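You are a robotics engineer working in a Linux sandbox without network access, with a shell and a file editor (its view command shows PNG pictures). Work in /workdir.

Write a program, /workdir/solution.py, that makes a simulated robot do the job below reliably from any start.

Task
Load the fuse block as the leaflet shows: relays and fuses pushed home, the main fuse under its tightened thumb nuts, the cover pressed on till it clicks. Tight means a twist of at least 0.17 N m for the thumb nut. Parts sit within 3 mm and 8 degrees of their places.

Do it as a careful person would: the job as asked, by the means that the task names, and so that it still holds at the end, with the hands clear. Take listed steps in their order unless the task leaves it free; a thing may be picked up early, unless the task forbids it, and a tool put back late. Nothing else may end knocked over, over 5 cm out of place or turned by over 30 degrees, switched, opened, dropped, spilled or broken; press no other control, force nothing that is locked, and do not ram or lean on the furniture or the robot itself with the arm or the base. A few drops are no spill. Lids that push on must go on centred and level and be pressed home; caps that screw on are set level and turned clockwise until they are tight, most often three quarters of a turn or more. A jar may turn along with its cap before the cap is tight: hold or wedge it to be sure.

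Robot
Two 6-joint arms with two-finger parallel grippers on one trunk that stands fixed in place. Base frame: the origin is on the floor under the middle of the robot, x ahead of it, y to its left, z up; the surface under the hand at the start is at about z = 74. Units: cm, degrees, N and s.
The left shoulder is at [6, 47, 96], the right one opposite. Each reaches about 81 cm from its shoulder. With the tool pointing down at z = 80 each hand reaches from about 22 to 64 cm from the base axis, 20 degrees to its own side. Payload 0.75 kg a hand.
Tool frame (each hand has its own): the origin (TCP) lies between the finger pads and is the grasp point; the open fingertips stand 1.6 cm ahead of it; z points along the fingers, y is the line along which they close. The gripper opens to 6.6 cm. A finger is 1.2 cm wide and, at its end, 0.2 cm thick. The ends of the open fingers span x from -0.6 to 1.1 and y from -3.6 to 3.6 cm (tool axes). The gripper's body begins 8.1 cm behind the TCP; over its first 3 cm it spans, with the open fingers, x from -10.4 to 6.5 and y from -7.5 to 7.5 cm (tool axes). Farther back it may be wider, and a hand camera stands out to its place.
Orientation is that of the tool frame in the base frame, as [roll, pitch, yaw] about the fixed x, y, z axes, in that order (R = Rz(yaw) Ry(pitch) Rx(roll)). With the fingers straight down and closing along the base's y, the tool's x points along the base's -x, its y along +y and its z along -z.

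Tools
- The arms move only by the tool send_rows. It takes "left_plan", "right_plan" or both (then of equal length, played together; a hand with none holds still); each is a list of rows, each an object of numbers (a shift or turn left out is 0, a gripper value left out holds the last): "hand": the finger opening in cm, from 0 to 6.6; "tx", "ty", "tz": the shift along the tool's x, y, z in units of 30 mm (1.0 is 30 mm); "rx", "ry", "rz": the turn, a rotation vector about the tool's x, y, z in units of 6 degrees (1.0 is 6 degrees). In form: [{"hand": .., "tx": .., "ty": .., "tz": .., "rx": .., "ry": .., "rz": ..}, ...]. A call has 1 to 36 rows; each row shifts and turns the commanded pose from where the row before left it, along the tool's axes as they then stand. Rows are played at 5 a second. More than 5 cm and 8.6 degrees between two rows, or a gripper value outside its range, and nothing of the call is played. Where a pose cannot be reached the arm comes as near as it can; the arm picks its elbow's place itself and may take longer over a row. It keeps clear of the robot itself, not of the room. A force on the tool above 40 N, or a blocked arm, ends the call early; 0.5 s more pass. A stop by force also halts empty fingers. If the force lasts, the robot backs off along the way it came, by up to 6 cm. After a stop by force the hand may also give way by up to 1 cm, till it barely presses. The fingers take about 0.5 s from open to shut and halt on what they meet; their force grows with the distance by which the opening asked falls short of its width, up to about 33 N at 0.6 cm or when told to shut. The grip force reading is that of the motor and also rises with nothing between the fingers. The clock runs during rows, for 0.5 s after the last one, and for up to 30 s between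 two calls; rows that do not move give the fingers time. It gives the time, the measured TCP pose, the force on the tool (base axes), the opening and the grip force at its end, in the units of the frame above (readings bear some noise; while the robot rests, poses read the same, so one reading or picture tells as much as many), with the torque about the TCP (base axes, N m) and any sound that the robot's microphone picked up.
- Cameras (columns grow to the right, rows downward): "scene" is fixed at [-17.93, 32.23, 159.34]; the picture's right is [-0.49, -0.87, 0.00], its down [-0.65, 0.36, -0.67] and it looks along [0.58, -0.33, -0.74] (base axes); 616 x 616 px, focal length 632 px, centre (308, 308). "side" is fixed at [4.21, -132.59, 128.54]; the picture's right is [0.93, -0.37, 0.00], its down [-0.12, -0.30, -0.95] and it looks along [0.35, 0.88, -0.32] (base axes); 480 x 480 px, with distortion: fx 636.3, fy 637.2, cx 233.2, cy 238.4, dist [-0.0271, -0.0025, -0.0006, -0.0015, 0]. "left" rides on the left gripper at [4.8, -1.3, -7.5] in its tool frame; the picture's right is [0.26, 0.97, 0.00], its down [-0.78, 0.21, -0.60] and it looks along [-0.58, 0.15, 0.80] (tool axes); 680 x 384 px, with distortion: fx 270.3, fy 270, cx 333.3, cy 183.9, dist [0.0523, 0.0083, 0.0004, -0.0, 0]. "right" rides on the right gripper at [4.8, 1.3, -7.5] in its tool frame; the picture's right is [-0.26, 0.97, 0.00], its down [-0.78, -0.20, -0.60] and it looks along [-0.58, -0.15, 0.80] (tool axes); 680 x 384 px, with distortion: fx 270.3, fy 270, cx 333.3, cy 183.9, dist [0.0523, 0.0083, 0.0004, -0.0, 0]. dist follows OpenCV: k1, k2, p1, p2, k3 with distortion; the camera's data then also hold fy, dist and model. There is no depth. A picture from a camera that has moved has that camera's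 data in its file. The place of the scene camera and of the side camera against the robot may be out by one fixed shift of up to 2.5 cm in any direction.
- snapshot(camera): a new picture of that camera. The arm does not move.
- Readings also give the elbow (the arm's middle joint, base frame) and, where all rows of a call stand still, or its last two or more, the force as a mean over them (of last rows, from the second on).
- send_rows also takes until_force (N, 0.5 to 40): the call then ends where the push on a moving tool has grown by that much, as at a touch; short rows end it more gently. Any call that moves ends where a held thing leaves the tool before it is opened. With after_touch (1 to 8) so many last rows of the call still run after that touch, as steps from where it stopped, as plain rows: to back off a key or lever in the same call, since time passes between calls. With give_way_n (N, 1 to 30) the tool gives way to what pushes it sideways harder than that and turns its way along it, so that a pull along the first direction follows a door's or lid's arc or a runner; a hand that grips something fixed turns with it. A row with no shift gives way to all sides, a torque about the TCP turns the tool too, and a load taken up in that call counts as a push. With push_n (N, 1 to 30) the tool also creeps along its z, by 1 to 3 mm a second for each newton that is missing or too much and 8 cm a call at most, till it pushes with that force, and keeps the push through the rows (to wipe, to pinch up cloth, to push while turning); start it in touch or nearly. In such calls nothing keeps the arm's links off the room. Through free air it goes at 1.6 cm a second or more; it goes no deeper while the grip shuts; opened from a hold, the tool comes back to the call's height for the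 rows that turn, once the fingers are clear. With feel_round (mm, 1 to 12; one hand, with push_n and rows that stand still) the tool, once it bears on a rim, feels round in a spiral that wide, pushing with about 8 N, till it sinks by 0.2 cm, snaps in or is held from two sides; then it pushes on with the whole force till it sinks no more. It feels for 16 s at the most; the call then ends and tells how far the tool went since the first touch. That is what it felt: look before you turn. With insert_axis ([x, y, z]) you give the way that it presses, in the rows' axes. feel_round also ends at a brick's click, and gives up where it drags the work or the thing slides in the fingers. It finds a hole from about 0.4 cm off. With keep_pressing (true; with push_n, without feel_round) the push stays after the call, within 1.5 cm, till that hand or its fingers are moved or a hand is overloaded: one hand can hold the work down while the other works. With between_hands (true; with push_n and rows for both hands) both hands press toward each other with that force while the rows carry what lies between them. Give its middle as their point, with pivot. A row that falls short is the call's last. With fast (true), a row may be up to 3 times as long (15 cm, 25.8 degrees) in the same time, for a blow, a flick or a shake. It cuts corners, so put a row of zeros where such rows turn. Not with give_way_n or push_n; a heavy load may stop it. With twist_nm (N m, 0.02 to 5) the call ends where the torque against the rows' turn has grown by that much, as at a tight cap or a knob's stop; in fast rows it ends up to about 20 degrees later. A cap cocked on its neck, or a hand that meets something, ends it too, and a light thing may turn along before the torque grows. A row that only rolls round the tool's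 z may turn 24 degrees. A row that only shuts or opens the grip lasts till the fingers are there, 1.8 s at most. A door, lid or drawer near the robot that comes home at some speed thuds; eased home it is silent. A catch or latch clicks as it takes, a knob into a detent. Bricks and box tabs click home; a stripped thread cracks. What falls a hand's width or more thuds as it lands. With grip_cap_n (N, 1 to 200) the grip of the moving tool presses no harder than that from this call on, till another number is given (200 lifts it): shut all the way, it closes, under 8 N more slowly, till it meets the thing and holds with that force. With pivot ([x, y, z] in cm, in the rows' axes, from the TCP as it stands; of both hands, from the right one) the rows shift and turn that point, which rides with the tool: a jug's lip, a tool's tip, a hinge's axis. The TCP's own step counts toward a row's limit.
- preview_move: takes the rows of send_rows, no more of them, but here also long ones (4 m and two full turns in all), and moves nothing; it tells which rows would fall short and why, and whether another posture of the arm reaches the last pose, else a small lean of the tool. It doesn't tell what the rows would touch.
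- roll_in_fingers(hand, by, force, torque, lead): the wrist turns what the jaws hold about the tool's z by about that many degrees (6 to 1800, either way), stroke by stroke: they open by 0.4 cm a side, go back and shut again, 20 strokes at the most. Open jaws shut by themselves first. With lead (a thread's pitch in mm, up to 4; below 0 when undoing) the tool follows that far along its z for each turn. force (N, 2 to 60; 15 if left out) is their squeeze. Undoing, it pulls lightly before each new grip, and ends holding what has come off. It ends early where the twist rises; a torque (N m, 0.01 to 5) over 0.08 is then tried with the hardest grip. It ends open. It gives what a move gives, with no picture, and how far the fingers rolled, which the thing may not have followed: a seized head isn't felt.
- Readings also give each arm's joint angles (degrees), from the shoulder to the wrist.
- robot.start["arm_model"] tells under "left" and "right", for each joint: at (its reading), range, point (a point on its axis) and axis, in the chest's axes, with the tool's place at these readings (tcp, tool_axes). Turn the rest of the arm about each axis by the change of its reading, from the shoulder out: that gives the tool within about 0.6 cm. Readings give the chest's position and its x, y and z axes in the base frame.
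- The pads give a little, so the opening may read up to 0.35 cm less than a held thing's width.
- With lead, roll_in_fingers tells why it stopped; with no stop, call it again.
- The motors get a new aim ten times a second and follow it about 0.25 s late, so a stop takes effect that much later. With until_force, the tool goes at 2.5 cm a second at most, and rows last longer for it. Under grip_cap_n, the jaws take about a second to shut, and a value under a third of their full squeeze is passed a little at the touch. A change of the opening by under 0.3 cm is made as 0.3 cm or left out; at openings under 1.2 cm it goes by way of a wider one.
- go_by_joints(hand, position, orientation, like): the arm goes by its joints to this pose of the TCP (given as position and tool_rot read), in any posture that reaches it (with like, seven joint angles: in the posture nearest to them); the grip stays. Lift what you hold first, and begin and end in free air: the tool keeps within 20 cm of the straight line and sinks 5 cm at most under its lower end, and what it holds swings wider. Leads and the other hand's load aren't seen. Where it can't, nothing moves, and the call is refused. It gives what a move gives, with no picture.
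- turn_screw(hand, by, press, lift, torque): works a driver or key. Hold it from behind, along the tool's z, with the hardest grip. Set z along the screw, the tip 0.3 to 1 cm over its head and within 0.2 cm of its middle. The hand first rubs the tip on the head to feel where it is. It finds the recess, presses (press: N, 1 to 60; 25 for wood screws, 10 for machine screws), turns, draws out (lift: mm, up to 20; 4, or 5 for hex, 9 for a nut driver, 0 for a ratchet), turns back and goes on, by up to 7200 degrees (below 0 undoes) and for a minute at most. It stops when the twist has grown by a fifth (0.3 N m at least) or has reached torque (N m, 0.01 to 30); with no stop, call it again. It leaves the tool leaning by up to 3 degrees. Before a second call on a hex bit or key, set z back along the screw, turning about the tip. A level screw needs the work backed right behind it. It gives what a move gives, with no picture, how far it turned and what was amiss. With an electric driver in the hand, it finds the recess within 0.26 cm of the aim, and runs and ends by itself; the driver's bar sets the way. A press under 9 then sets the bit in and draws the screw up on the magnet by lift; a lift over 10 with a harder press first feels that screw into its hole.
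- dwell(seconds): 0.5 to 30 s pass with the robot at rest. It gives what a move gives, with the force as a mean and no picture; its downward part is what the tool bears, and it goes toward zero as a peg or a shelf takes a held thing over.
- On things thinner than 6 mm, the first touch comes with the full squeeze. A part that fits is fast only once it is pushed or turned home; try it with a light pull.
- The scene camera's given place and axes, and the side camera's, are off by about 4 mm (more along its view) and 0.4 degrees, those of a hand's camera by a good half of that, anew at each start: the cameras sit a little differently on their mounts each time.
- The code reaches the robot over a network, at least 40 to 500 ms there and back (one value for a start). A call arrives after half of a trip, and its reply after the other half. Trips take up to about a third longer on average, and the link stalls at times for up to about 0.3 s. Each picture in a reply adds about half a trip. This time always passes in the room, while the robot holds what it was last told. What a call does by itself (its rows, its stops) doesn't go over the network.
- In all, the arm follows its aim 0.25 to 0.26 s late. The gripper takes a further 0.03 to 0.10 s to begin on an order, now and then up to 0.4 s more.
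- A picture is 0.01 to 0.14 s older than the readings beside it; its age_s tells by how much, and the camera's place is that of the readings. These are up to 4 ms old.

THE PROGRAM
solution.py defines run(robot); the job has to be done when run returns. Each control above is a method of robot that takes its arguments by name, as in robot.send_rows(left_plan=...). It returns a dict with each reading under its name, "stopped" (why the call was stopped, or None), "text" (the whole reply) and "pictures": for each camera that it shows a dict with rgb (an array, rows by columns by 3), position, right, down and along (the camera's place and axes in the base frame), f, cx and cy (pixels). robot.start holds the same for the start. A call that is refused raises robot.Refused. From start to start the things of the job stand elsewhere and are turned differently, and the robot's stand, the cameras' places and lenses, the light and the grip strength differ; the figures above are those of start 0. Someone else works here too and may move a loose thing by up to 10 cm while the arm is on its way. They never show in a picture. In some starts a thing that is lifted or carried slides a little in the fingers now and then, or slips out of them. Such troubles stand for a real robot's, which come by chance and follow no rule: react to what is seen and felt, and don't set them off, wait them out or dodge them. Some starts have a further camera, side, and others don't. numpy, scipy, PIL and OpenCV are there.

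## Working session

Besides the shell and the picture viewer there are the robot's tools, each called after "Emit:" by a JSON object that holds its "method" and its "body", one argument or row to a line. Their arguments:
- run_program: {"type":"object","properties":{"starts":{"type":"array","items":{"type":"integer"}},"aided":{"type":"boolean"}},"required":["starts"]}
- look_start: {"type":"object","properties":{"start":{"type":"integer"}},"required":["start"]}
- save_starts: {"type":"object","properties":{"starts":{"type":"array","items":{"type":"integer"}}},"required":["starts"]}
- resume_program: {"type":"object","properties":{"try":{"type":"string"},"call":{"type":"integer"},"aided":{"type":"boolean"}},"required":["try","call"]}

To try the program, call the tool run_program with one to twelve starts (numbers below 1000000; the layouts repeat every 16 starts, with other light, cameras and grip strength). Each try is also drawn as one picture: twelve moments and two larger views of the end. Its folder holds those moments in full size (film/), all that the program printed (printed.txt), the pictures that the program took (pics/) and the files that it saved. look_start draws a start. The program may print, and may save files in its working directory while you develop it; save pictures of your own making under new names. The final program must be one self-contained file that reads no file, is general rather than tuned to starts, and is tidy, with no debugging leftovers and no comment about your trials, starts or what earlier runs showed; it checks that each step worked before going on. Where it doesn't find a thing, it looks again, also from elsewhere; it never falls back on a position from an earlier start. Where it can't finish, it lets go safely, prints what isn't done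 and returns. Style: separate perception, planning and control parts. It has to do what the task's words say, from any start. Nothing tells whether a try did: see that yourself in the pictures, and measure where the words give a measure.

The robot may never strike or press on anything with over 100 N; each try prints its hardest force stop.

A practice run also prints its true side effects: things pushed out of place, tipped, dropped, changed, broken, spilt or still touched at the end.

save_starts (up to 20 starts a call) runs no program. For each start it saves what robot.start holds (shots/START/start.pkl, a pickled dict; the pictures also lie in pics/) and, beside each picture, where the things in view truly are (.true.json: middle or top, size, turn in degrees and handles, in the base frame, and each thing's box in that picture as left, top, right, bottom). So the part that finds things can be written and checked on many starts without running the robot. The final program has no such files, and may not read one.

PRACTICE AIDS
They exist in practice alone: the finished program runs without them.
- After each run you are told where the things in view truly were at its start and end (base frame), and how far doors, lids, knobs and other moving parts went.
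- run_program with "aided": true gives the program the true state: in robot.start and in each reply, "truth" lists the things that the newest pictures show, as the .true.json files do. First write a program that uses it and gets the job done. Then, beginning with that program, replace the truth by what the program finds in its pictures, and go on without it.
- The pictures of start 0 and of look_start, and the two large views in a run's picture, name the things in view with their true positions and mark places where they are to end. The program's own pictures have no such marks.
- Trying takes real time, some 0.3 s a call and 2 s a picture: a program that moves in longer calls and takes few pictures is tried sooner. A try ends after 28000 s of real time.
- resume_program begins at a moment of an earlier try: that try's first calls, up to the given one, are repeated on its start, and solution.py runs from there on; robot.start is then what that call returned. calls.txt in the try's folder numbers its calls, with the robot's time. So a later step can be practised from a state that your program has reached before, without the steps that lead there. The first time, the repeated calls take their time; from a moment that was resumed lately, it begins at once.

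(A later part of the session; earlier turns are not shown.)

View /workdir/runs/031_start17/film.png

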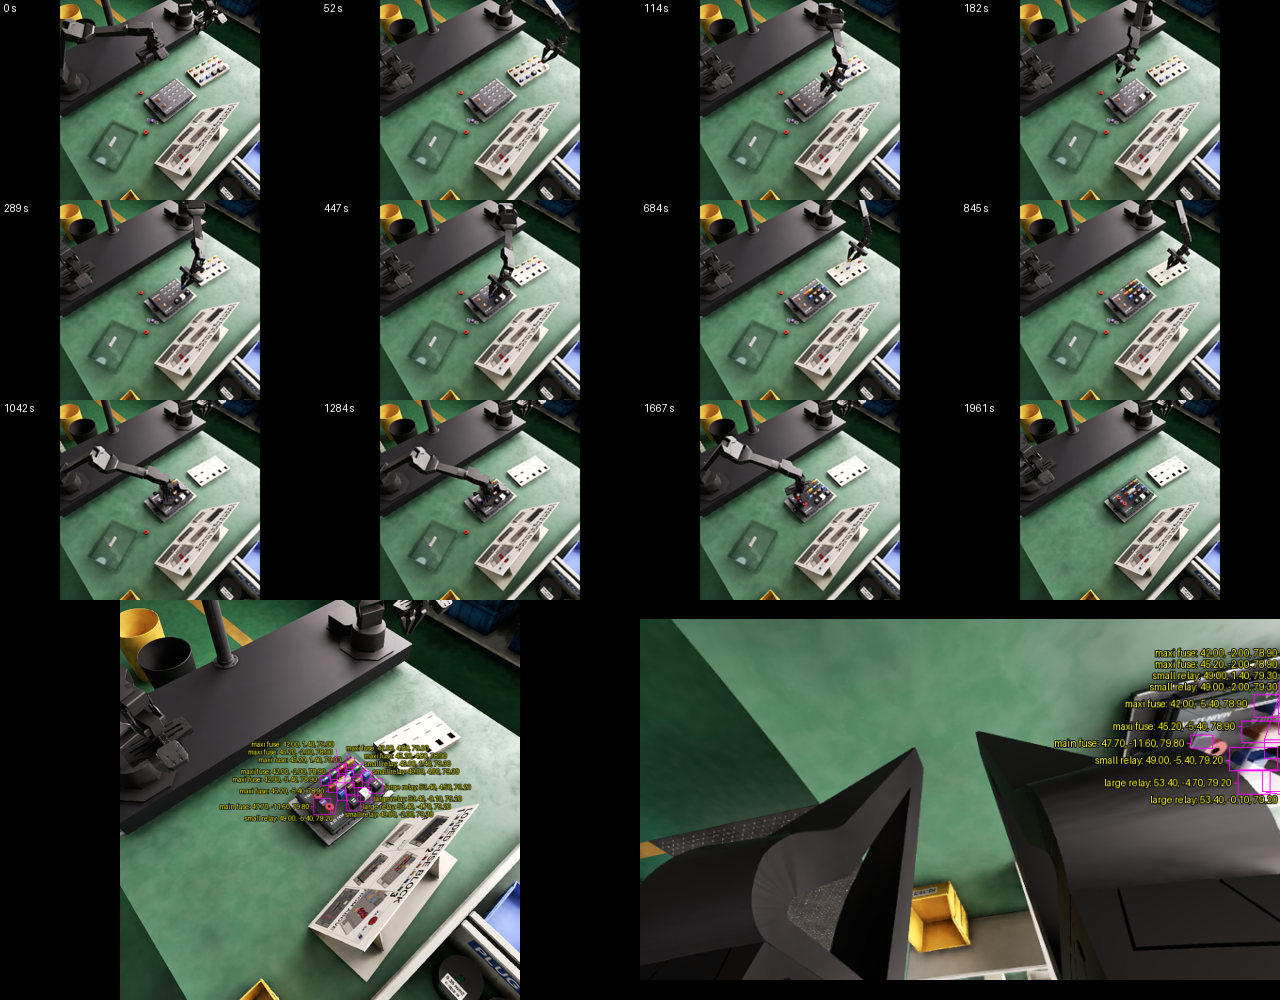

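```bash
cd /workdir && wc -l src/*.py && cat src/a_geometry.py src/b_shot.py src/c_kit.py
```

```text
  117 src/a_geometry.py
  323 src/b_shot.py
  177 src/c_kit.py
  163 src/d_things.py
   84 src/e_plan.py
  201 src/f_arm.py
  299 src/g_hand.py
  136 src/h_job.py
 1500 total
"""Loads the fuse block: relays, fuses, the main fuse under its thumb nuts, then the cover."""

from dataclasses import dataclass
from functools import partial

import cv2
import numpy as np
from scipy.spatial.transform import Rotation

# ======================================================================================
# Geometry: poses are 4 x 4 matrices, lengths are in cm, angles in degrees
# ======================================================================================


def frame(rot=None, pos=None):
    pose = np.eye(4)
    if rot is not None:
        pose[:3, :3] = rot
    if pos is not None:
        pose[:3, 3] = pos
    return pose


def shift(x=0.0, y=0.0, z=0.0):
    return frame(pos=(x, y, z))


def turn(axis, degrees):
    return frame(Rotation.from_euler(axis, degrees, degrees=True).as_matrix())


def level(x, y, yaw, z):
    return shift(x, y, z) @ turn("z", yaw)


def down(yaw=0.0, lean=0.0):
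    """The tool pointing down, turned by `yaw` and leaning about the line along which it closes."""
    return turn("z", yaw) @ turn("y", lean) @ frame(np.diag([-1.0, 1.0, -1.0]))


def inv(pose):
    rot = pose[:3, :3].T
    return frame(rot, -rot @ pose[:3, 3])


def carry(pose, points):
    return np.asarray(points, float) @ pose[:3, :3].T + pose[:3, 3]


def from_step(step):
    """The pose made of a shift and a rotation vector."""
    return frame(Rotation.from_rotvec(step[3:], degrees=True).as_matrix(), step[:3])


def to_step(pose):
    return np.r_[pose[:3, 3], Rotation.from_matrix(pose[:3, :3]).as_rotvec(degrees=True)]


def nudged(pose, step):
    """The pose shifted, and turned about its own origin, along the room's axes."""
    return frame(from_step(step)[:3, :3] @ pose[:3, :3], pose[:3, 3] + step[:3])


def between(start, end):
    """The step that nudges `start` to `end`."""
    return to_step(frame(end[:3, :3] @ start[:3, :3].T, end[:3, 3] - start[:3, 3]))


def heading(pose):
    return np.degrees(np.arctan2(pose[1, 0] - pose[0, 1], pose[0, 0] + pose[1, 1]))


def wrap(angle, period=360.0):
    return (angle + period / 2) % period - period / 2


def norm(vector):
    return float(np.linalg.norm(vector))


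def ring(radius, *heights):
    angles = np.linspace(0, 2 * np.pi, 24, endpoint=False)
    return np.array([(radius * np.cos(a), radius * np.sin(a), z) for z in heights for a in angles])


def cuboid(half_x, half_y, *heights):
    return np.array([(a * half_x, b * half_y, z) for z in heights for a, b in ((1, 1), (1, -1), (-1, -1), (-1, 1))])


def along(corners, count):
    """Evenly spaced points round a closed line, and the same points moved on a little."""
    closed = np.vstack([corners, corners[0]])
    run = np.r_[0.0, np.linalg.norm(np.diff(closed, axis=0), axis=1).cumsum()]
    at = (np.arange(count) + [[0.5], [0.51]]) / count * run[-1]
    return np.stack([np.interp(at, run, column) for column in closed.T], -1)


def lattice(*counts):
    """Whole-numbered points from -count to count along each axis."""
    return np.stack(np.meshgrid(*[np.arange(-c, c + 1) for c in counts]), -1).reshape(-1, len(counts))


def robust_fit(misses, count):
    """Fits `count` unknowns, each expected within 0 +- 1, so that pairs of scaled misses vanish.

    Gives the solution, its covariance and the size of each pair that is left.
    """
    x, weights = np.zeros(count), 1.0
    for tolerance in (30.0, 15.0, 8.0, 4.0, 2.5, 2.5, 2.5):
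        now = misses(x)
        slope = np.stack([(misses(x + d) - now) / 1e-4 for d in np.eye(count) * 1e-4], -1)
        now, slope = (now.T * weights).T.ravel(), (slope.T * weights).T.reshape(-1, count)
        spread = np.linalg.inv(slope.T @ slope + np.eye(count))
        x = x - spread @ (slope.T @ now + x)
        left = np.linalg.norm(misses(x), axis=1)
        weights = 1 / (1 + (left / tolerance) ** 2)
    return x, spread, left
# ======================================================================================
# Perception: pictures, and the faces that are looked for in them
# ======================================================================================

# Mixes of red, green and blue that bring out one colour.
RED, PURPLE, PALE, BRIGHT = np.array([(1, -1, 0), (0, -1, 1), (1, -2, 1), (0.5, 0, 0.5)], np.float32)


class Shot:
    """A picture from a hand's camera, which sits at `mount` on a tool whose pose reads `read`."""

    def __init__(self, picture, side, read, mount):
        self.rgb = np.array(picture["rgb"], np.float32)
        self.grey = cv2.cvtColor(self.rgb, cv2.COLOR_RGB2GRAY)
        self.focal = np.array([picture["f"], picture.get("fy", picture["f"])], float)
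        self.centre = np.array([picture["cx"], picture["cy"]], float)
        self.dist = np.array(picture.get("dist", np.zeros(5)), float)
        self.side, self.read, self.mount = side, read, mount
        self.clear = np.pad(np.ones(np.subtract(self.grey.shape, 4), np.float32), 2)

    def hide(self, points):
        """Leaves out what lies behind a convex body, given by points in the camera's frame."""
        cv2.fillConvexPoly(self.clear, cv2.convexHull(np.round(self.pixels(points)).astype(np.int32)), 0.0)

    def pixels(self, points):
        """Where points given in the camera's frame appear."""
        depth = np.maximum(points[..., 2], 1e-3)
        x, y = np.clip(points[..., 0] / depth, -3, 3), np.clip(points[..., 1] / depth, -3, 3)
        k1, k2, p1, p2, k3 = self.dist
        r2 = x * x + y * y
        gain = 1 + r2 * (k1 + r2 * (k2 + r2 * k3))
        u = x * gain + 2 * p1 * x * y + p2 * (r2 + 2 * x * x)
        v = y * gain + p1 * (r2 + 2 * y * y) + 2 * p2 * x * y
        return np.stack([u, v], -1) * self.focal + self.centre

    def shows(self, pixels):
        return sample(self.clear, pixels) > 0.5

    def frames(self, points):
        """Whether points given in the camera's frame all lie within the picture's edges."""
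        pixels = self.pixels(points)
        return pixels.min() > 1 and (pixels < self.grey.shape[::-1]).all()

    def grain(self, points):
        """The length that a pixel covers at points given in the camera's frame."""
        return np.linalg.norm(points, axis=-1) / self.focal[0]

    def from_above(self, image, seen, middle, res):
        """The face whose pose in the camera is `seen`, as if seen from above, and where it is in view."""
        x, y = np.meshgrid(*[(m - np.arange(2 * m + 1)) * res for m in middle], indexing="ij")
        where = self.pixels(carry(seen, np.stack([x, y, np.zeros_like(x)], -1)))
        return sample(image, where), self.shows(where)

    def normals(self, line):
        """The pixels of a line's points (see `along`) and the directions to its left in the picture."""
        here, ahead = self.pixels(line)
        across = (ahead - here)[..., ::-1] * (1, -1)
        return here, across / (np.linalg.norm(across, axis=-1, keepdims=True) + 1e-9)


def sample(image, pixels):
    where = np.array(pixels, np.float32, ndmin=3)
    values = cv2.remap(image, where[..., 0], where[..., 1], cv2.INTER_LINEAR, borderMode=cv2.BORDER_REPLICATE)
    return values.reshape(np.shape(pixels)[:-1] + image.shape[2:])


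def blurred(image, sigma):
    return cv2.GaussianBlur(image, (0, 0), sigma)


def tints(rgb):
    """Two hues and a little of the brightness; light and colour cast merely shift them."""
    red, green, blue = np.moveaxis(np.log(rgb + 25.0), -1, 0)
    return np.dstack([red - green, blue - green, 0.1 * (red + green + blue)]).astype(np.float32)


def strokes(grey, res):
    """Fine print at an even contrast."""
    fine = blurred(grey, 0.08 / res) - blurred(grey, 0.3 / res)
    return fine / np.sqrt(blurred(fine * fine, 0.6 / res) + (0.3 * fine.std()) ** 2 + 1e-9)


def greenness(rgb):
    return np.clip(rgb @ PALE / -2, 0, 40)


def peak(scores):
    """The highest score and its place, between cells."""
    _, best, _, (col, row) = cv2.minMaxLoc(scores)
    if not (0 < row < scores.shape[0] - 1 and 0 < col < scores.shape[1] - 1):
        return -1.0, np.array([row, col], float)
    near = scores[row - 1:row + 2, col - 1:col + 2].astype(float)
    slope = np.array([near[2, 1] - near[0, 1], near[1, 2] - near[1, 0]]) / 2
    cross = (near[2, 2] - near[2, 0] - near[0, 2] + near[0, 0]) / 4
    bend = np.array([[near[2, 1] + near[0, 1] - 2 * best, cross], [cross, near[1, 2] + near[1, 0] - 2 * best]])
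    return best, np.array([row, col]) + np.clip(-np.linalg.pinv(bend) @ slope, -1, 1)


# Centre lines of the printed letters, in hundredths of the type size.
STROKES = {
    "0": "28,64 16,61 11,48 11,20 17,8 28,4 38,8 44,20 44,48 39,61 28,64",
    "1": "11,54 30,62 30,5 / 11,5 46,5",
    "2": "11,55 18,62 29,65 41,61 44,48 39,38 18,20 9,7 46,6",
    "3": "11,55 18,62 28,65 40,61 45,52 36,37 25,35 38,33 46,20 41,7 29,4 16,7 10,14",
    "4": "40,5 40,62 33,62 6,20 49,19",
    "5": "43,63 13,63 12,36 31,40 42,36 47,21 41,9 30,4 17,7 11,13",
    "6": "43,59 33,65 20,62 12,50 10,30 16,10 29,4 42,8 46,22 42,36 29,38 15,33",
    "7": "9,63 45,62 31,37 23,20 20,6",
    "A": "11,5 32,63 40,63 61,5 / 20,23 52,23",
    "D": "14,6 14,63 36,63 53,56 61,35 54,14 38,6 14,6",
    "I": "14,6 14,63",
    "K": "14,5 14,63 / 58,64 14,22 / 33,37 61,4",
    "M": "13,6 13,63 20,63 41,6 63,63 70,63 70,6",
    "N": "13,6 13,63 18,63 54,6 59,6 59,63",
    "P": "14,6 14,63 40,63 52,58 56,47 52,35 40,30 14,30",
    "U": "13,63 13,25 19,10 36,5 53,10 59,25 59,63",
    "V": "10,63 31,6 36,6 57,63",
}
ADVANCE = {" ": 27.8, "I": 27.8, "M": 83.3, "P": 66.7, "V": 66.7, **dict.fromkeys("ADKNU", 72.2)}


class Drawing:
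    """A level face as seen from above, x up and y to the left; `marks` are its telling patches."""

    FINE = 4

    def __init__(self, half, res, ground):
        self.res = res
        self.middle = np.round(np.array(half) / res).astype(int)
        self.canvas = np.full((*((2 * self.middle + 1) * self.FINE), np.size(ground)), ground, np.float32)
        self.marks = []
        self._blurred = {}

    def __len__(self):
        return len(self.marks)

    def _corners(self, points):
        cells = (self.middle - np.array(points)[:, :2] / self.res + 0.5) * self.FINE - 0.5
        return np.round(cells[:, ::-1] * 16).astype(np.int32)

    def blot(self, points, shade):
        cv2.fillConvexPoly(self.canvas, cv2.convexHull(self._corners(points)), shade, cv2.LINE_8, 4)

    def box(self, x, y, half_x, half_y, shade):
        trim = 0.5 * self.res / self.FINE
        self.blot(cuboid(half_x - trim, half_y - trim, 0) + (x, y, 0), shade)

    def text(self, words, x, y, size, shade=1.0):
        """Writes words centred on (x, y); gives each letter's middle and half size."""
        widths = [ADVANCE.get(c, 55.6) - 5.5 * (words[i:i + 2] == " A") for i, c in enumerate(words)]
        unit, letters = size / 100, []
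        left = y + sum(widths) * unit / 2
        thick = max(1, round(13.0 * unit / self.res * self.FINE))
        for letter, width in zip(words, widths):
            if letter != " ":
                for stroke in STROKES[letter].split("/"):
                    line = np.array([p.split(",") for p in stroke.split()], float)
                    points = np.c_[x + (line[:, 1] - 34.4) * unit, left - line[:, 0] * unit]
                    cv2.polylines(self.canvas, [self._corners(points)], False, shade, thick, cv2.LINE_8, 4)
                letters.append((x, left - width * unit / 2, 0.45 * size, max(width, 50) * unit / 2 + 0.04))
            left -= width * unit
        return letters

    def picture(self, blur=0.0):
        key = round(max(blur / self.res, 0.5) * 2) / 2
        if key not in self._blurred:
            small = cv2.resize(self.canvas, None, fx=1 / self.FINE, fy=1 / self.FINE, interpolation=cv2.INTER_AREA)
            self._blurred[key] = blurred(small, key)
        return self._blurred[key]

    def search(self, shot, guesses, reach):
        """Where the whole drawing fits best within `reach` of each guess: (score, pose in the camera), best first."""
        res, pad, found = self.res, int(reach / self.res) + 1, []
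        coloured = self.canvas.shape[2] == 3
        image, prepare = (shot.rgb, tints) if coloured else (shot.grey, lambda grey: strokes(grey, res))
        image = blurred(image, max(0.5, 0.4 * res / shot.grain(guesses[0][:3, 3])))
        pattern = prepare(self.picture())
        for guess in guesses:
            view, valid = shot.from_above(image, guess, self.middle + pad, res)
            if valid.any():
                view = prepare(view)
                view[~valid] = np.median(view[valid], axis=0)
                view[::2] += 0.06  # a ripple, so that faint likenesses score low
                score, place = peak(cv2.matchTemplate(view, pattern, cv2.TM_CCOEFF_NORMED))
                found.append((score, guess @ shift(*(pad - place) * res)))
        return sorted(found, key=lambda entry: -entry[0])

    def clues(self, shot, seen, reach):
        """Finds the marks within `reach` of where `seen` puts them: (point, pixel, weight matrix) each."""
        res, pad, found = self.res, int(np.ceil(reach / self.res)) + 1, []
        for x, y, half_x, half_y in self.marks:
            cell, size = np.round(np.array([(x, y), (half_x, half_y)]) / res).astype(int)
            point = np.r_[cell * res, 0.0]
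            centre, (r0, c0), (r1, c1) = carry(seen, point), self.middle - cell - size, self.middle - cell + size + 1
            if centre[2] < 1.0 or not shot.shows(shot.pixels(centre)):
                continue
            window, _ = shot.from_above(shot.grey, seen @ shift(*point), size + pad, res)
            pattern = self.picture(0.9 * shot.grain(centre))[r0:r1, c0:c1]
            score, place = peak(cv2.matchTemplate(window, pattern, cv2.TM_CCOEFF_NORMED))
            at = seen @ shift(*point) @ shift(*(pad - place) * res)
            if score > (0.6 if reach > 0.2 else 0.68) and shot.frames(carry(at, cuboid(half_x, half_y, 0.0))):
                found.append((point, shot.pixels(at[:3, 3]), np.eye(2)))
        return found


class Outline:
    """The outline of a convex body that shows more of a mix of colours than what is round it."""

    COUNT, MARGIN, LEAST = 24, 1.5, 3.0

    def __init__(self, mix, corners):
        self.mix, self.corners = mix, corners

    def __len__(self):
        return 24

    @staticmethod
    def response(profiles):
        return profiles[:, :-4] - profiles[:, 4:]

    def clues(self, shot, seen, reach):
        """Finds the outline within `reach` of where `seen` puts it: (point, pixel, weight matrix) each."""
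        far, found = self.MARGIN + reach / shot.grain(seen[:3, 3]), []
        steps = np.arange(-far, far, 0.25)
        hull = cv2.convexHull(shot.pixels(carry(seen, self.corners)).astype(np.float32), returnPoints=False)
        line = along(self.corners[hull.ravel()], self.COUNT)
        here, out = shot.normals(carry(seen, line))
        profiles = sample(blurred(shot.rgb @ self.mix, 0.8), here[:, None] + steps[:, None] * out[:, None])
        for point, pixel, way, response in zip(line[0], here, out, self.response(profiles)):
            best = response.argmax()
            pixel = pixel + steps[best + 2] * way
            if 0 < best < len(response) - 1 and response[best] > self.LEAST and shot.shows(pixel):
                found.append((point, pixel, 0.4 * np.outer(way, way)))
        return found


class Hoop(Outline):
    """A thin strip round a convex outline, of which only a part is in view."""

    COUNT, MARGIN, LEAST = 120, 5.0, 15.0

    @staticmethod
    def response(profiles):
        wide = np.pad(profiles, ((0, 0), (20, 20)), "edge")
        middle, before, after = cv2.GaussianBlur(wide, (0, 1), 5.0)[:, 22:-22], wide[:, 2:-42], wide[:, 42:-2]
        return np.where(middle > np.maximum(before, after), 2 * middle - before - after, 0.0)


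class Group:
    """Several faces that are looked for together."""

    def __init__(self, *faces):
        self.faces = faces

    def __len__(self):
        return sum(map(len, self.faces))

    def clues(self, shot, seen, reach):
        return [clue for face in self.faces for clue in face.clues(shot, seen, reach)]


class Reversible:
    """A face that lies across a piece, either way round."""

    def __init__(self, face):
        self.face = face

    def __len__(self):
        return len(self.face)

    def clues(self, shot, seen, reach):
        return max(([(carry(pose, point), *rest) for point, *rest in self.face.clues(shot, seen @ pose, reach)]
                    for pose in (turn("z", 90), turn("z", -90))), key=len)


def gather(shot, seen, faces, reach):
    """Looks for (pose, face, play) entries of a thing at `seen`; gives the scaled misses as a function of its pose."""
    found = [(carry(pose, point), pixel, weight, play) for pose, face, play in faces
             for point, pixel, weight in face.clues(shot, seen @ pose, reach)]
    if not found:
        return None
    points, pixels, weights, play = map(np.array, zip(*found))
    weights /= np.hypot(0.3, (play + 0.1 * reach) / shot.grain(carry(seen, points)))[:, None, None]
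    return lambda pose: np.einsum("nij,nj->ni", weights, shot.pixels(carry(pose, points)) - pixels)


def find_piece(shot, kind, start, slack):
    """The pose in the camera of a piece near `start`, free to shift and turn by about `slack`; None if not there."""
    seen = start
    for face, reach in kind.close_up:
        misses = gather(shot, seen, [(np.eye(4), face, 0.0)], reach)
        if misses is None:
            return None
        step, _, left = robust_fit(lambda x: misses(start @ from_step(x * slack)), 6)
        seen = start @ from_step(step * slack)
    #D trace('piece', name=kind.name, good=int((left < 2.5).sum()), of=len(face), step=step * slack)
    return seen if (left < 2.5).sum() >= 0.4 * len(face) else None


# The corners of the finger on the tool's +y side, from its pad: at the tip and farther back.
FINGER = np.array([(0.795, 0.38, 1.6), (0.795, 0.0, 1.6), (-0.135, 0.0, 1.6),
                   (1.345, 1.43, -1.0), (1.345, 0.26, -1.0), (-1.065, 0.26, -1.0),
                   (2.2, 4.0, -5.0), (2.2, 0.66, -5.0), (-2.5, 0.66, -5.0)])


def fingers(gap):
    return [(FINGER + (0, gap / 2, 0)) * (1, side, 1) for side in (1, -1)]


def find_mount(shot, gap):
    """How well the fingertips stand out against the table, and where that puts the camera on its hand."""
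    one, other = fingers(gap)
    lines = [pair for a, b in ((3, 0), (1, 2), (2, 5)) for pair in ((one[a], one[b]), (other[b], other[a]))]
    parts = np.linspace(0.1, 0.9, 12)[:, None] + [[[0.0]], [[0.01]]]
    outline, offset = np.hstack([a + (b - a) * parts for a, b in lines]), np.zeros(3)
    for step, width in ((0.12, 3.0), (0.04, 1.0), (0.012, 1.0)):
        trials, image = offset + lattice(6, 6, 6) * step, blurred(greenness(shot.rgb), width)
        here, left = shot.normals(carry(inv(shot.mount), outline[:, None] - trials[:, None]))
        rises = sample(image, here - width * left) - sample(image, here + width * left)
        best = rises.mean(1).argmax()
        offset = trials[best]
    #D say('rises', rises[best].reshape(len(lines), -1).mean(1), offset)
    return rises[best].reshape(len(lines), -1).mean(1).min(), shift(*offset) @ shot.mount
# ======================================================================================
# Perception: what the pieces look like and where the leaflet puts them
# ======================================================================================

TABLE_Z, TRAY_Z, BLOCK_Z = 74.0, 75.78, 78.5
TABLE_GREEN = (95, 150, 115)


@dataclass(frozen=True)
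class Shape:
    """A plug-in part's housing, with its hole in the tray and its outline and slots on the block."""

    half: tuple
    body: float
    blades: float
    type_size: float
    hole: tuple
    outline: tuple
    slots: tuple


LARGE = Shape((1.4, 1.4), 2.5, 1.1, 0.64, (1.22, 0.95), (1.5, 1.5),
              ((0.81, 0, 0.138, 0.412), (0, 0.84, 0.412, 0.138), (0, -0.84, 0.412, 0.138), (-0.83, 0, 0.412, 0.138)))
SMALL = Shape((0.78, 1.15), 2.6, 1.1, 0.46, (0.53, 1.07), (0.868, 1.25),
              ((0, 0.7, 0.412, 0.138), (0, 0, 0.412, 0.138), (0.45, -0.745, 0.138, 0.345), (-0.45, -0.745, 0.138, 0.345)))
BLADE = Shape((0.45, 1.46), 2.2, 1.25, 0.868, (0.13, 1.3), (0.54, 1.555),
              ((0, 0.82, 0.138, 0.5), (0, -0.82, 0.138, 0.5)))


@dataclass(frozen=True, eq=False)
class Kind:
    """A sort of piece. Its frame lies in the middle of its top, with x across the grip."""

    name: str
    width: float     # across the grip
    depth: float     # how far the fingers reach down its sides
    height: float    # as it stands on the table
    period: float    # the turn after which it is the same; 0 if it is round
    passes: tuple    # (face, reach) to look for on the table, from rough to fine
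    close_up: tuple  # the same for the piece in the fingers or on the block
    blots: tuple     # (corners, colour) as seen from afar
    shape: Shape = None


def lettering(lines, size, ink, middle=(0.01, 0.0)):
    """The passes that find a label which is upright from -x: as a whole, then letter by letter."""
    label, letters = (Drawing((1.5, 1.5), res, 0.8 - 0.5 * ink) for res in (0.03, 0.02))
    for row, words in enumerate(lines):
        x, y = np.add(middle, (0.696 * ((len(lines) - 1) / 2 - row), 0.04 * size - 0.005 * (len(lines) - 1)))
        label.text(words, x, y, size, ink)
        letters.marks += letters.text(words, x, y, size, ink)
    reach = np.abs(letters.marks)
    label.marks = [(0.0, 0.0, *(reach[:, :2] + reach[:, 2:]).max(0) + (0.0, 0.08))]
    return (label, 0.6), (letters, 0.12), (letters, 0.05)


def plug_in(name, shape, colour, lines, ink):
    """A relay or a blade fuse."""
    passes = lettering(lines, shape.type_size, ink)
    return Kind(name, 2 * shape.half[0], shape.body - 0.9, shape.body + shape.blades, 360, passes, passes,
                ((cuboid(*shape.half, 0), colour),), shape)


def closing_in(*faces):
    return tuple((Group(*faces), reach) for reach in (0.5, 0.25, 0.12, 0.06))


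def main_fuse():
    tabs, body = cuboid(0.95, 3.555, -1.26), cuboid(0.96, 1.21, -0.12)
    eyes = [ring(0.44, -1.26) + (0, y, 0) for y in (2.55, -2.55)]
    passes = closing_in(Outline(PALE, tabs), Outline(PURPLE, body), *[Outline(-PALE, eye) for eye in eyes])
    label = Reversible(lettering(("125A",), 0.66, 1.0, (0.08, -0.05))[-1][0])
    close_up = closing_in(Outline(PURPLE, body))[:2] + closing_in(label)[2:]
    blots = ((tabs, (200, 200, 200)), (body, (135, 70, 185)), *[(eye, TABLE_GREEN) for eye in eyes])
    return Kind("main fuse", 1.9, 1.15, 1.4, 180, passes, close_up, blots)


def thumb_nut():
    head, bore = np.vstack([ring(1.12, 0.0), ring(1.22, -0.12, -1.48)]), ring(0.408, 0.0)
    passes = closing_in(Outline(RED, head), Outline(-RED, bore))
    return Kind("thumb nut", 2.35, 1.05, 2.1, 0, passes, passes, ((head, (220, 60, 55)), (bore, (50, 20, 20))))


def clear_cover():
    """The cover is known by its handle and by the grey seal near its lower edge."""
    handle, seal = cuboid(0.71, 2.8, 0.0, -1.6), Hoop(PALE, cuboid(8.1, 11.2, -5.6))
    passes = closing_in(Outline(PALE, handle), Outline(BRIGHT, cuboid(0.68, 2.78, 0.0)), seal)
    return Kind("cover", 1.4, 1.35, 6.4, 180, passes, closing_in(seal), ((handle, (215, 215, 215)),))


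WHITE = plug_in("white relay", LARGE, (235, 235, 235), ("12V", "70A"), 0.0)
BLACK = plug_in("black relay", LARGE, (55, 55, 58), ("12V", "40A"), 1.0)
BLUE = plug_in("blue relay", SMALL, (50, 100, 215), ("12V 20A",), 1.0)
BROWN = plug_in("brown relay", SMALL, (130, 80, 55), ("12V 30A",), 1.0)
AMPS = {amps: plug_in(f"{amps} A fuse", BLADE, colour, (str(amps),), ink) for amps, colour, ink in (
    (20, (220, 205, 70), 0.0), (30, (60, 160, 80), 1.0), (40, (230, 145, 55), 0.0),
    (50, (205, 50, 50), 1.0), (60, (50, 95, 205), 1.0))}
MAIN_FUSE, NUT, COVER = main_fuse(), thumb_nut(), clear_cover()
BOX_HALF = (8.5, 11.5)  # of the block and of its cover
TIGHT = 0.26            # N m on a thumb nut: the 0.17 that is asked for, and what the reading may be out by


@dataclass(frozen=True)
class Place:
    """Where on the tray or the block a piece belongs, by its top when it is home."""

    name: str
    kind: Kind
    x: float
    y: float
    z: float
    lip: float      # how much higher it stands if it misses the way in
    entered: float  # how much higher it stands at most once it has found it
    yaw: float = 0.0

    @property
    def top(self):
        return level(self.x, self.y, self.yaw, self.z)


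def slot(name, kind, x, y):
    return Place(name, kind, x, y, kind.shape.body, kind.shape.blades, kind.shape.blades - 0.25)


HOLES = [slot(kind.name, kind, x, 11.0 - 5.5 * column)
         for x, row in ((5.45, (WHITE, BLACK, BLACK, BLUE, BLUE)),
                        (-0.35, (AMPS[50], AMPS[60], AMPS[60], BROWN, BROWN)),
                        (-5.15, (AMPS[20], AMPS[20], AMPS[30], AMPS[30], AMPS[40])))
         for column, kind in enumerate(row)]
RELAY_SOCKETS = ([slot(f"K{k + 1}", kind, 5.41, 8.31 - 4.61 * k) for k, kind in enumerate((BLACK, WHITE, BLACK))]
                 + [slot(f"K{k + 4}", kind, 1.0, 8.6 - 3.4 * k) for k, kind in enumerate((BLUE, BROWN, BROWN, BLUE))])
FUSE_SOCKETS = [slot(f"{amps} A", AMPS[amps], x, 8.6 - 3.4 * k)
                for x, row in ((-2.8, (30, 60, 20, 40)), (-6.0, (20, 50, 30, 60))) for k, amps in enumerate(row)]
MAIN_SEAT = Place("MAIN", MAIN_FUSE, -0.17, -7.7, 2.0, 1.1, 0.3, 90.0)
STUDS = [Place(name, NUT, x, -7.71, 2.77, 0.97, 0.81, 150.0) for name, x in (("far stud", 2.37), ("near stud", -2.74))]
LEDGE = Place("block", COVER, -0.19, 0.0, 5.66, 0.8, 0.35)


def block_print(res):
    face = Drawing((7.8, 10.6), res, 0.3)
    for socket in RELAY_SOCKETS + FUSE_SOCKETS:
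        x, y, (half_x, half_y) = socket.x, socket.y, socket.kind.shape.outline
        face.box(x, y, half_x + 0.022, half_y + 0.022, 1.0)
        face.box(x, y, half_x - 0.022, half_y - 0.022, 0.3)
        for dx, dy, slot_x, slot_y in socket.kind.shape.slots:
            face.box(x + dx, y + dy, slot_x + 0.035, slot_y + 0.035, 1.0)
            face.box(x + dx, y + dy, slot_x - 0.04, slot_y - 0.04, 0.0)
            face.marks.append((x + dx, y + dy, slot_x + 0.2, slot_y + 0.2))
        face.marks += face.text(socket.name, x - half_x - 0.553, y + 0.015, 1.02)
    face.marks += face.text("PDU 12 V", 5.813, -7.712, 1.14) + face.text("MAIN 125 A", -5.792, -7.67, 0.92)
    return face


def hole_print(shape):
    face = Drawing((1.8, 1.8), 0.04, 0.9)
    face.box(0.0, 0.0, *shape.hole, 0.0)
    face.marks = [(0.0, 0.0, shape.hole[0] + 0.35, shape.hole[1] + 0.35)]
    return face


def tray_sketch(filled):
    """The tray's colours, with a rim of table round it."""
    face = Drawing((9.5, 15.0), 0.25, TABLE_GREEN)
    face.box(0.42, 0.0, 7.5, 13.25, (210, 210, 210))
    for hole in HOLES:
        shape, colour = hole.kind.shape, hole.kind.blots[0][1]
        half = np.maximum(shape.half, 0.7) if hole in filled else shape.hole
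        face.box(hole.x, hole.y, *half, colour if hole in filled else (30, 30, 30))
    return face


def piece_sketch(kind):
    """A piece's colours, with a rim of table round it."""
    face = Drawing(np.abs(kind.blots[0][0][:, :2]).max(0) + 0.8, 0.15, TABLE_GREEN)
    for corners, colour in kind.blots:
        face.blot(corners, colour)
    return face
```

```bash
cd /workdir && cat src/d_things.py src/e_plan.py
```

```text
# ======================================================================================
# Perception: where things stand
# ======================================================================================


class Belief:
    """A Gaussian estimate of the arms' reading errors and of where the things stand."""

    def __init__(self):
        self.mean, self.cov, self.spans = np.zeros(0), np.zeros((0, 0)), {}

    def __getitem__(self, name):
        return self.mean[self.spans[name]]

    def reset(self, name, value, sigma):
        if name not in self.spans:
            self.spans[name] = len(self.mean) + np.arange(len(value))
            self.mean, self.cov = np.pad(self.mean, (0, len(value))), np.pad(self.cov, (0, len(value)))
        span = self.spans[name]
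        self.mean[span], self.cov[span], self.cov[:, span] = value, 0.0, 0.0
        self.loosen(name, sigma)

    def loosen(self, name, sigma):
        self.cov[self.spans[name], self.spans[name]] += np.square(sigma)

    def fit(self, names, misses):
        """The named values that best explain the misses, what is left of these, and a way to adopt them."""
        span = np.concatenate([self.spans[name] for name in names])
        root = np.linalg.cholesky(self.cov[np.ix_(span, span)])
        step, spread, left = robust_fit(lambda x: misses(self.mean[span] + root @ x), len(span))

        def adopt():
            gain = self.cov[:, span] @ np.linalg.inv(root).T
            self.mean += gain @ step
            self.cov += gain @ (spread - np.eye(len(span))) @ gain.T

        return self.mean[span] + root @ step, left, adopt

    def camera(self, shot):
        return nudged(shot.read, self[shot.side]) @ shot.mount


class Thing:
    """Something that stands level at a known height."""

    def __init__(self, belief, name, height):
        self.belief, self.name, self.height, self.known = belief, name, height, False

    @property
    def pose(self):
        return level(*self.belief[self.name], self.height)

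    def seen(self, shot):
        """Its expected pose in a picture's camera."""
        return inv(self.belief.camera(shot)) @ self.pose

    def expect(self, pose):
        self.belief.reset(self.name, [*pose[:2, 3], heading(pose)], [1.5, 1.5, 4.0])

    def faces(self, reach):
        """What there is to see: (pose on the thing, face, how far it may be off)."""
        raise NotImplementedError

    def follow(self, shot, seen, reaches, enough):
        """Closes in on the faces from a guess, and adopts the result if enough clues agree."""
        def seen_with(values):
            return inv(nudged(shot.read, values[:6]) @ shot.mount) @ level(*values[6:], self.height)

        for reach in reaches:
            misses = gather(shot, seen, self.faces(reach), reach)
            if misses is None:
                return False
            values, left, adopt = self.belief.fit((shot.side, self.name), lambda v: misses(seen_with(v)))
            seen = seen_with(values)
        #D trace('follow', name=self.name, n=len(left), good=int((left < 2.5).sum()), enough=enough, left=np.median(left), seen=seen)
        if (left < 2.5).sum() < enough:
            return False
        adopt()
        self.known = True
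        return True


class Block(Thing):
    def __init__(self, belief):
        super().__init__(belief, "block", BLOCK_Z)
        self.print, self.coarse = block_print(0.04), block_print(0.1)
        self.filled = []

    def faces(self, reach):
        return [(np.eye(4), self.print, 0.0)] + [(place.top, place.kind.close_up[0][0], 0.07) for place in self.filled]

    def track(self, shot):
        """Refines the estimate from a picture in which the block is about where it was expected."""
        return self.follow(shot, self.seen(shot), (0.4, 0.12), 9)

    def _candidates(self, shot, pose, reach, swing):
        seen = inv(self.belief.camera(shot)) @ pose
        guesses = [seen @ level(0, 0, yaw, lift) for yaw in range(-swing, swing + 1, 3) for lift in (-0.8, 0.0, 0.8)]
        return [guess for _, guess in self.coarse.search(shot, guesses, reach)[:4]]

    def sight(self, shot):
        return self.track(shot) or self.regain(shot)

    def regain(self, shot):
        """Finds the block again after a long move."""
        guesses = self._candidates(shot, self.pose, 3.0, 6) + [self.seen(shot)]
        return any(self.follow(shot, guess, (0.5, 0.25, 0.12), 14) for guess in guesses)

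    def find(self, shot, middle, reach):
        for guess in self._candidates(shot, shift(*middle, BLOCK_Z), reach, 15):
            self.expect(self.belief.camera(shot) @ guess)
            if self.follow(shot, guess, (0.5, 0.25, 0.12), 25):
                return True
        return False


class Tray(Thing):
    def __init__(self, belief):
        super().__init__(belief, "tray", TRAY_Z)
        self.filled = list(HOLES)
        self.holes = {shape: hole_print(shape) for shape in (LARGE, SMALL, BLADE)}

    def faces(self, reach):
        return [(hole.top, hole.kind.passes[0][0], 0.04) if hole in self.filled else
                (shift(hole.x, hole.y), self.holes[hole.kind.shape], 0.03) for hole in HOLES]

    def track(self, shot):
        return self.follow(shot, self.seen(shot), (0.4, 0.12), 2)

    def find(self, shot, middle, reach):
        camera = self.belief.camera(shot)
        guesses = [inv(camera) @ level(*middle, yaw, TRAY_Z + 0.8) for yaw in range(-80, 81, 4)]
        for score, guess in tray_sketch(self.filled).search(shot, guesses, reach)[:3]:
            #D trace('guess', name=self.name, score=score, pose=camera @ guess)
            self.expect(camera @ guess)
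            if self.follow(shot, self.seen(shot), (1.3, 0.5, 0.15), 4):
                return True
        return False


class Loose(Thing):
    """A piece that stands on the table."""

    def __init__(self, belief, kind):
        super().__init__(belief, kind.name, TABLE_Z + kind.height)
        self.kind, self.sketch = kind, piece_sketch(kind)

    def faces(self, reach):
        return [(np.eye(4), next(face for face, within in self.kind.passes if within <= reach), 0.0)]

    def track(self, shot):
        reaches = [reach for _, reach in self.kind.passes]
        return self.follow(shot, self.seen(shot), reaches, 0.5 * len(self.kind.passes[-1][0]))

    def find(self, shot, middle, reach):
        camera, period = self.belief.camera(shot), self.kind.period
        guesses = [inv(camera) @ level(*middle, yaw, self.height) for yaw in np.arange(-period / 2, period / 2 + 1, 10)]
        for score, guess in self.sketch.search(shot, guesses, reach)[:5]:
            #D trace('guess', name=self.name, score=score, pose=camera @ guess)
            self.expect(camera @ guess)
            if score > 0.68 and self.track(shot):
                return True
        return False
# ======================================================================================
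# Planning
# ======================================================================================

SIGN = {"left": 1, "right": -1}


def parked(side):
    return shift(28.0, 42.0 * SIGN[side], 102.0) @ down()


def overlook(side, x, y, z):
    """A tool pose whose camera looks straight down."""
    return shift(x, y, z) @ down(90 * SIGN[side], 30)


def bare_table(side):
    """Tool poses at which there is likely nothing but table behind the fingertips."""
    return [shift(x, y * SIGN[side], 85.0) @ down(0, 20) for x, y in ((31, 2), (32, 9), (44, 56), (29, 20))]


def viewpoints(side):
    """Tool poses from which a hand's camera sees its side of the table, strip by strip."""
    return [overlook(side, x, y * SIGN[side], 96.0) for x, y in
            ((44, 32), (44, 47), (36, 18), (52, 38), (33, 40), (44, 60), (50, 22), (32, 4))]


def free_spot(shot, camera):
    """The plainest of some patches of table that both hands reach."""
    def clutter(spot):
        view, shown = shot.from_above(tints(blurred(shot.rgb, 2.0)), inv(camera) @ shift(*spot, TABLE_Z), (22, 22), 0.2)
        return np.ptp(view[shown], axis=0).max() + 1 - shown.mean() if shown.any() else np.inf

    spots = [(32.0, 0.0), (32.0, 5.0), (32.0, -5.0), (32.0, 10.0), (32.0, -10.0)]
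    #D say('spots', np.array([clutter(s) for s in spots]))
    return min(spots, key=lambda spot: max(clutter(spot), 0.2))


def grasp_on(kind, side, lean):
    """The tool's pose in a piece's frame, leaning toward the arm's side, with the pads' middle on its axis."""
    tool = down(90 * SIGN[side], lean)
    middle = carry(tool, (0.215 if kind.period else 0.06, 0.0, 1.6 - kind.depth / 2))
    return shift(0.0, -middle[1], -kind.depth - carry(tool, FINGER[1:3])[:, 2].min()) @ tool


def hovering(tool, height):
    """A pose above a grasp, drawn back so that the camera keeps the piece in view."""
    steep = np.degrees(np.arcsin(tool[2, 0]))
    return shift(z=height) @ tool @ shift(x=max(0.0, height - 2.5) * max(0.0, 15.0 - steep) / 60.0)


def clearance(tool, gap, boxes):
    """How far, up to 1.5 cm, the open fingers stay from boxes given by the middle of their tops."""
    corners = np.vstack(fingers(gap))
    points = carry(tool, np.vstack([corners, (corners[3:6] + corners[6:9]) / 2, (corners[12:15] + corners[15:]) / 2]))
    gaps = [np.maximum(np.c_[np.abs(local[:, :2]) - BOX_HALF, local[:, 2]], 0.0)
            for local in (carry(inv(box), points) for box in boxes)]
    return min([1.5] + [np.linalg.norm(each, axis=1).min() for each in gaps])


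def plan_grasp(arm, kind, top, goal, leans, boxes=()):
    """A turn of the piece's frame that leaves it looking the same, and a grasp that reaches both `top` and `goal`."""
    apart = heading(goal) - heading(top)
    spins = np.arange(0.0, 360.0, kind.period) if kind.period else apart + np.arange(-150.0, 61.0, 15.0)
    for lean in leans:
        grasp = grasp_on(kind, arm.side, lean)

        def cost(spin):
            return abs(wrap(spin - apart)) - 200.0 * clearance(top @ turn("z", spin) @ grasp, kind.width + 1.6, boxes)

        if arm.reaches(goal @ grasp, hovering(goal @ grasp, 6.0)):
            for spin in sorted(spins, key=cost):
                tool = top @ turn("z", spin) @ grasp
                if arm.reaches(tool, hovering(tool, 9.0)):
                    return turn("z", spin), grasp
    return None


def search_strokes():
    """Offsets to slide a piece through, round by round: a starting point, then strokes that cross it star-wise."""
    starts = [(0, 0), (0, 0.12), (0, -0.12), (0, 0), (0, 0.25), (0, -0.25), (0.15, 0), (-0.15, 0)]
    for count, start in enumerate(starts):
        angles = np.radians(70.0 * count + 144.0 * np.arange(5))
        yield start + np.vstack([(0.0, 0.0), 0.28 * np.c_[-np.cos(angles), np.sin(angles)]])
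```

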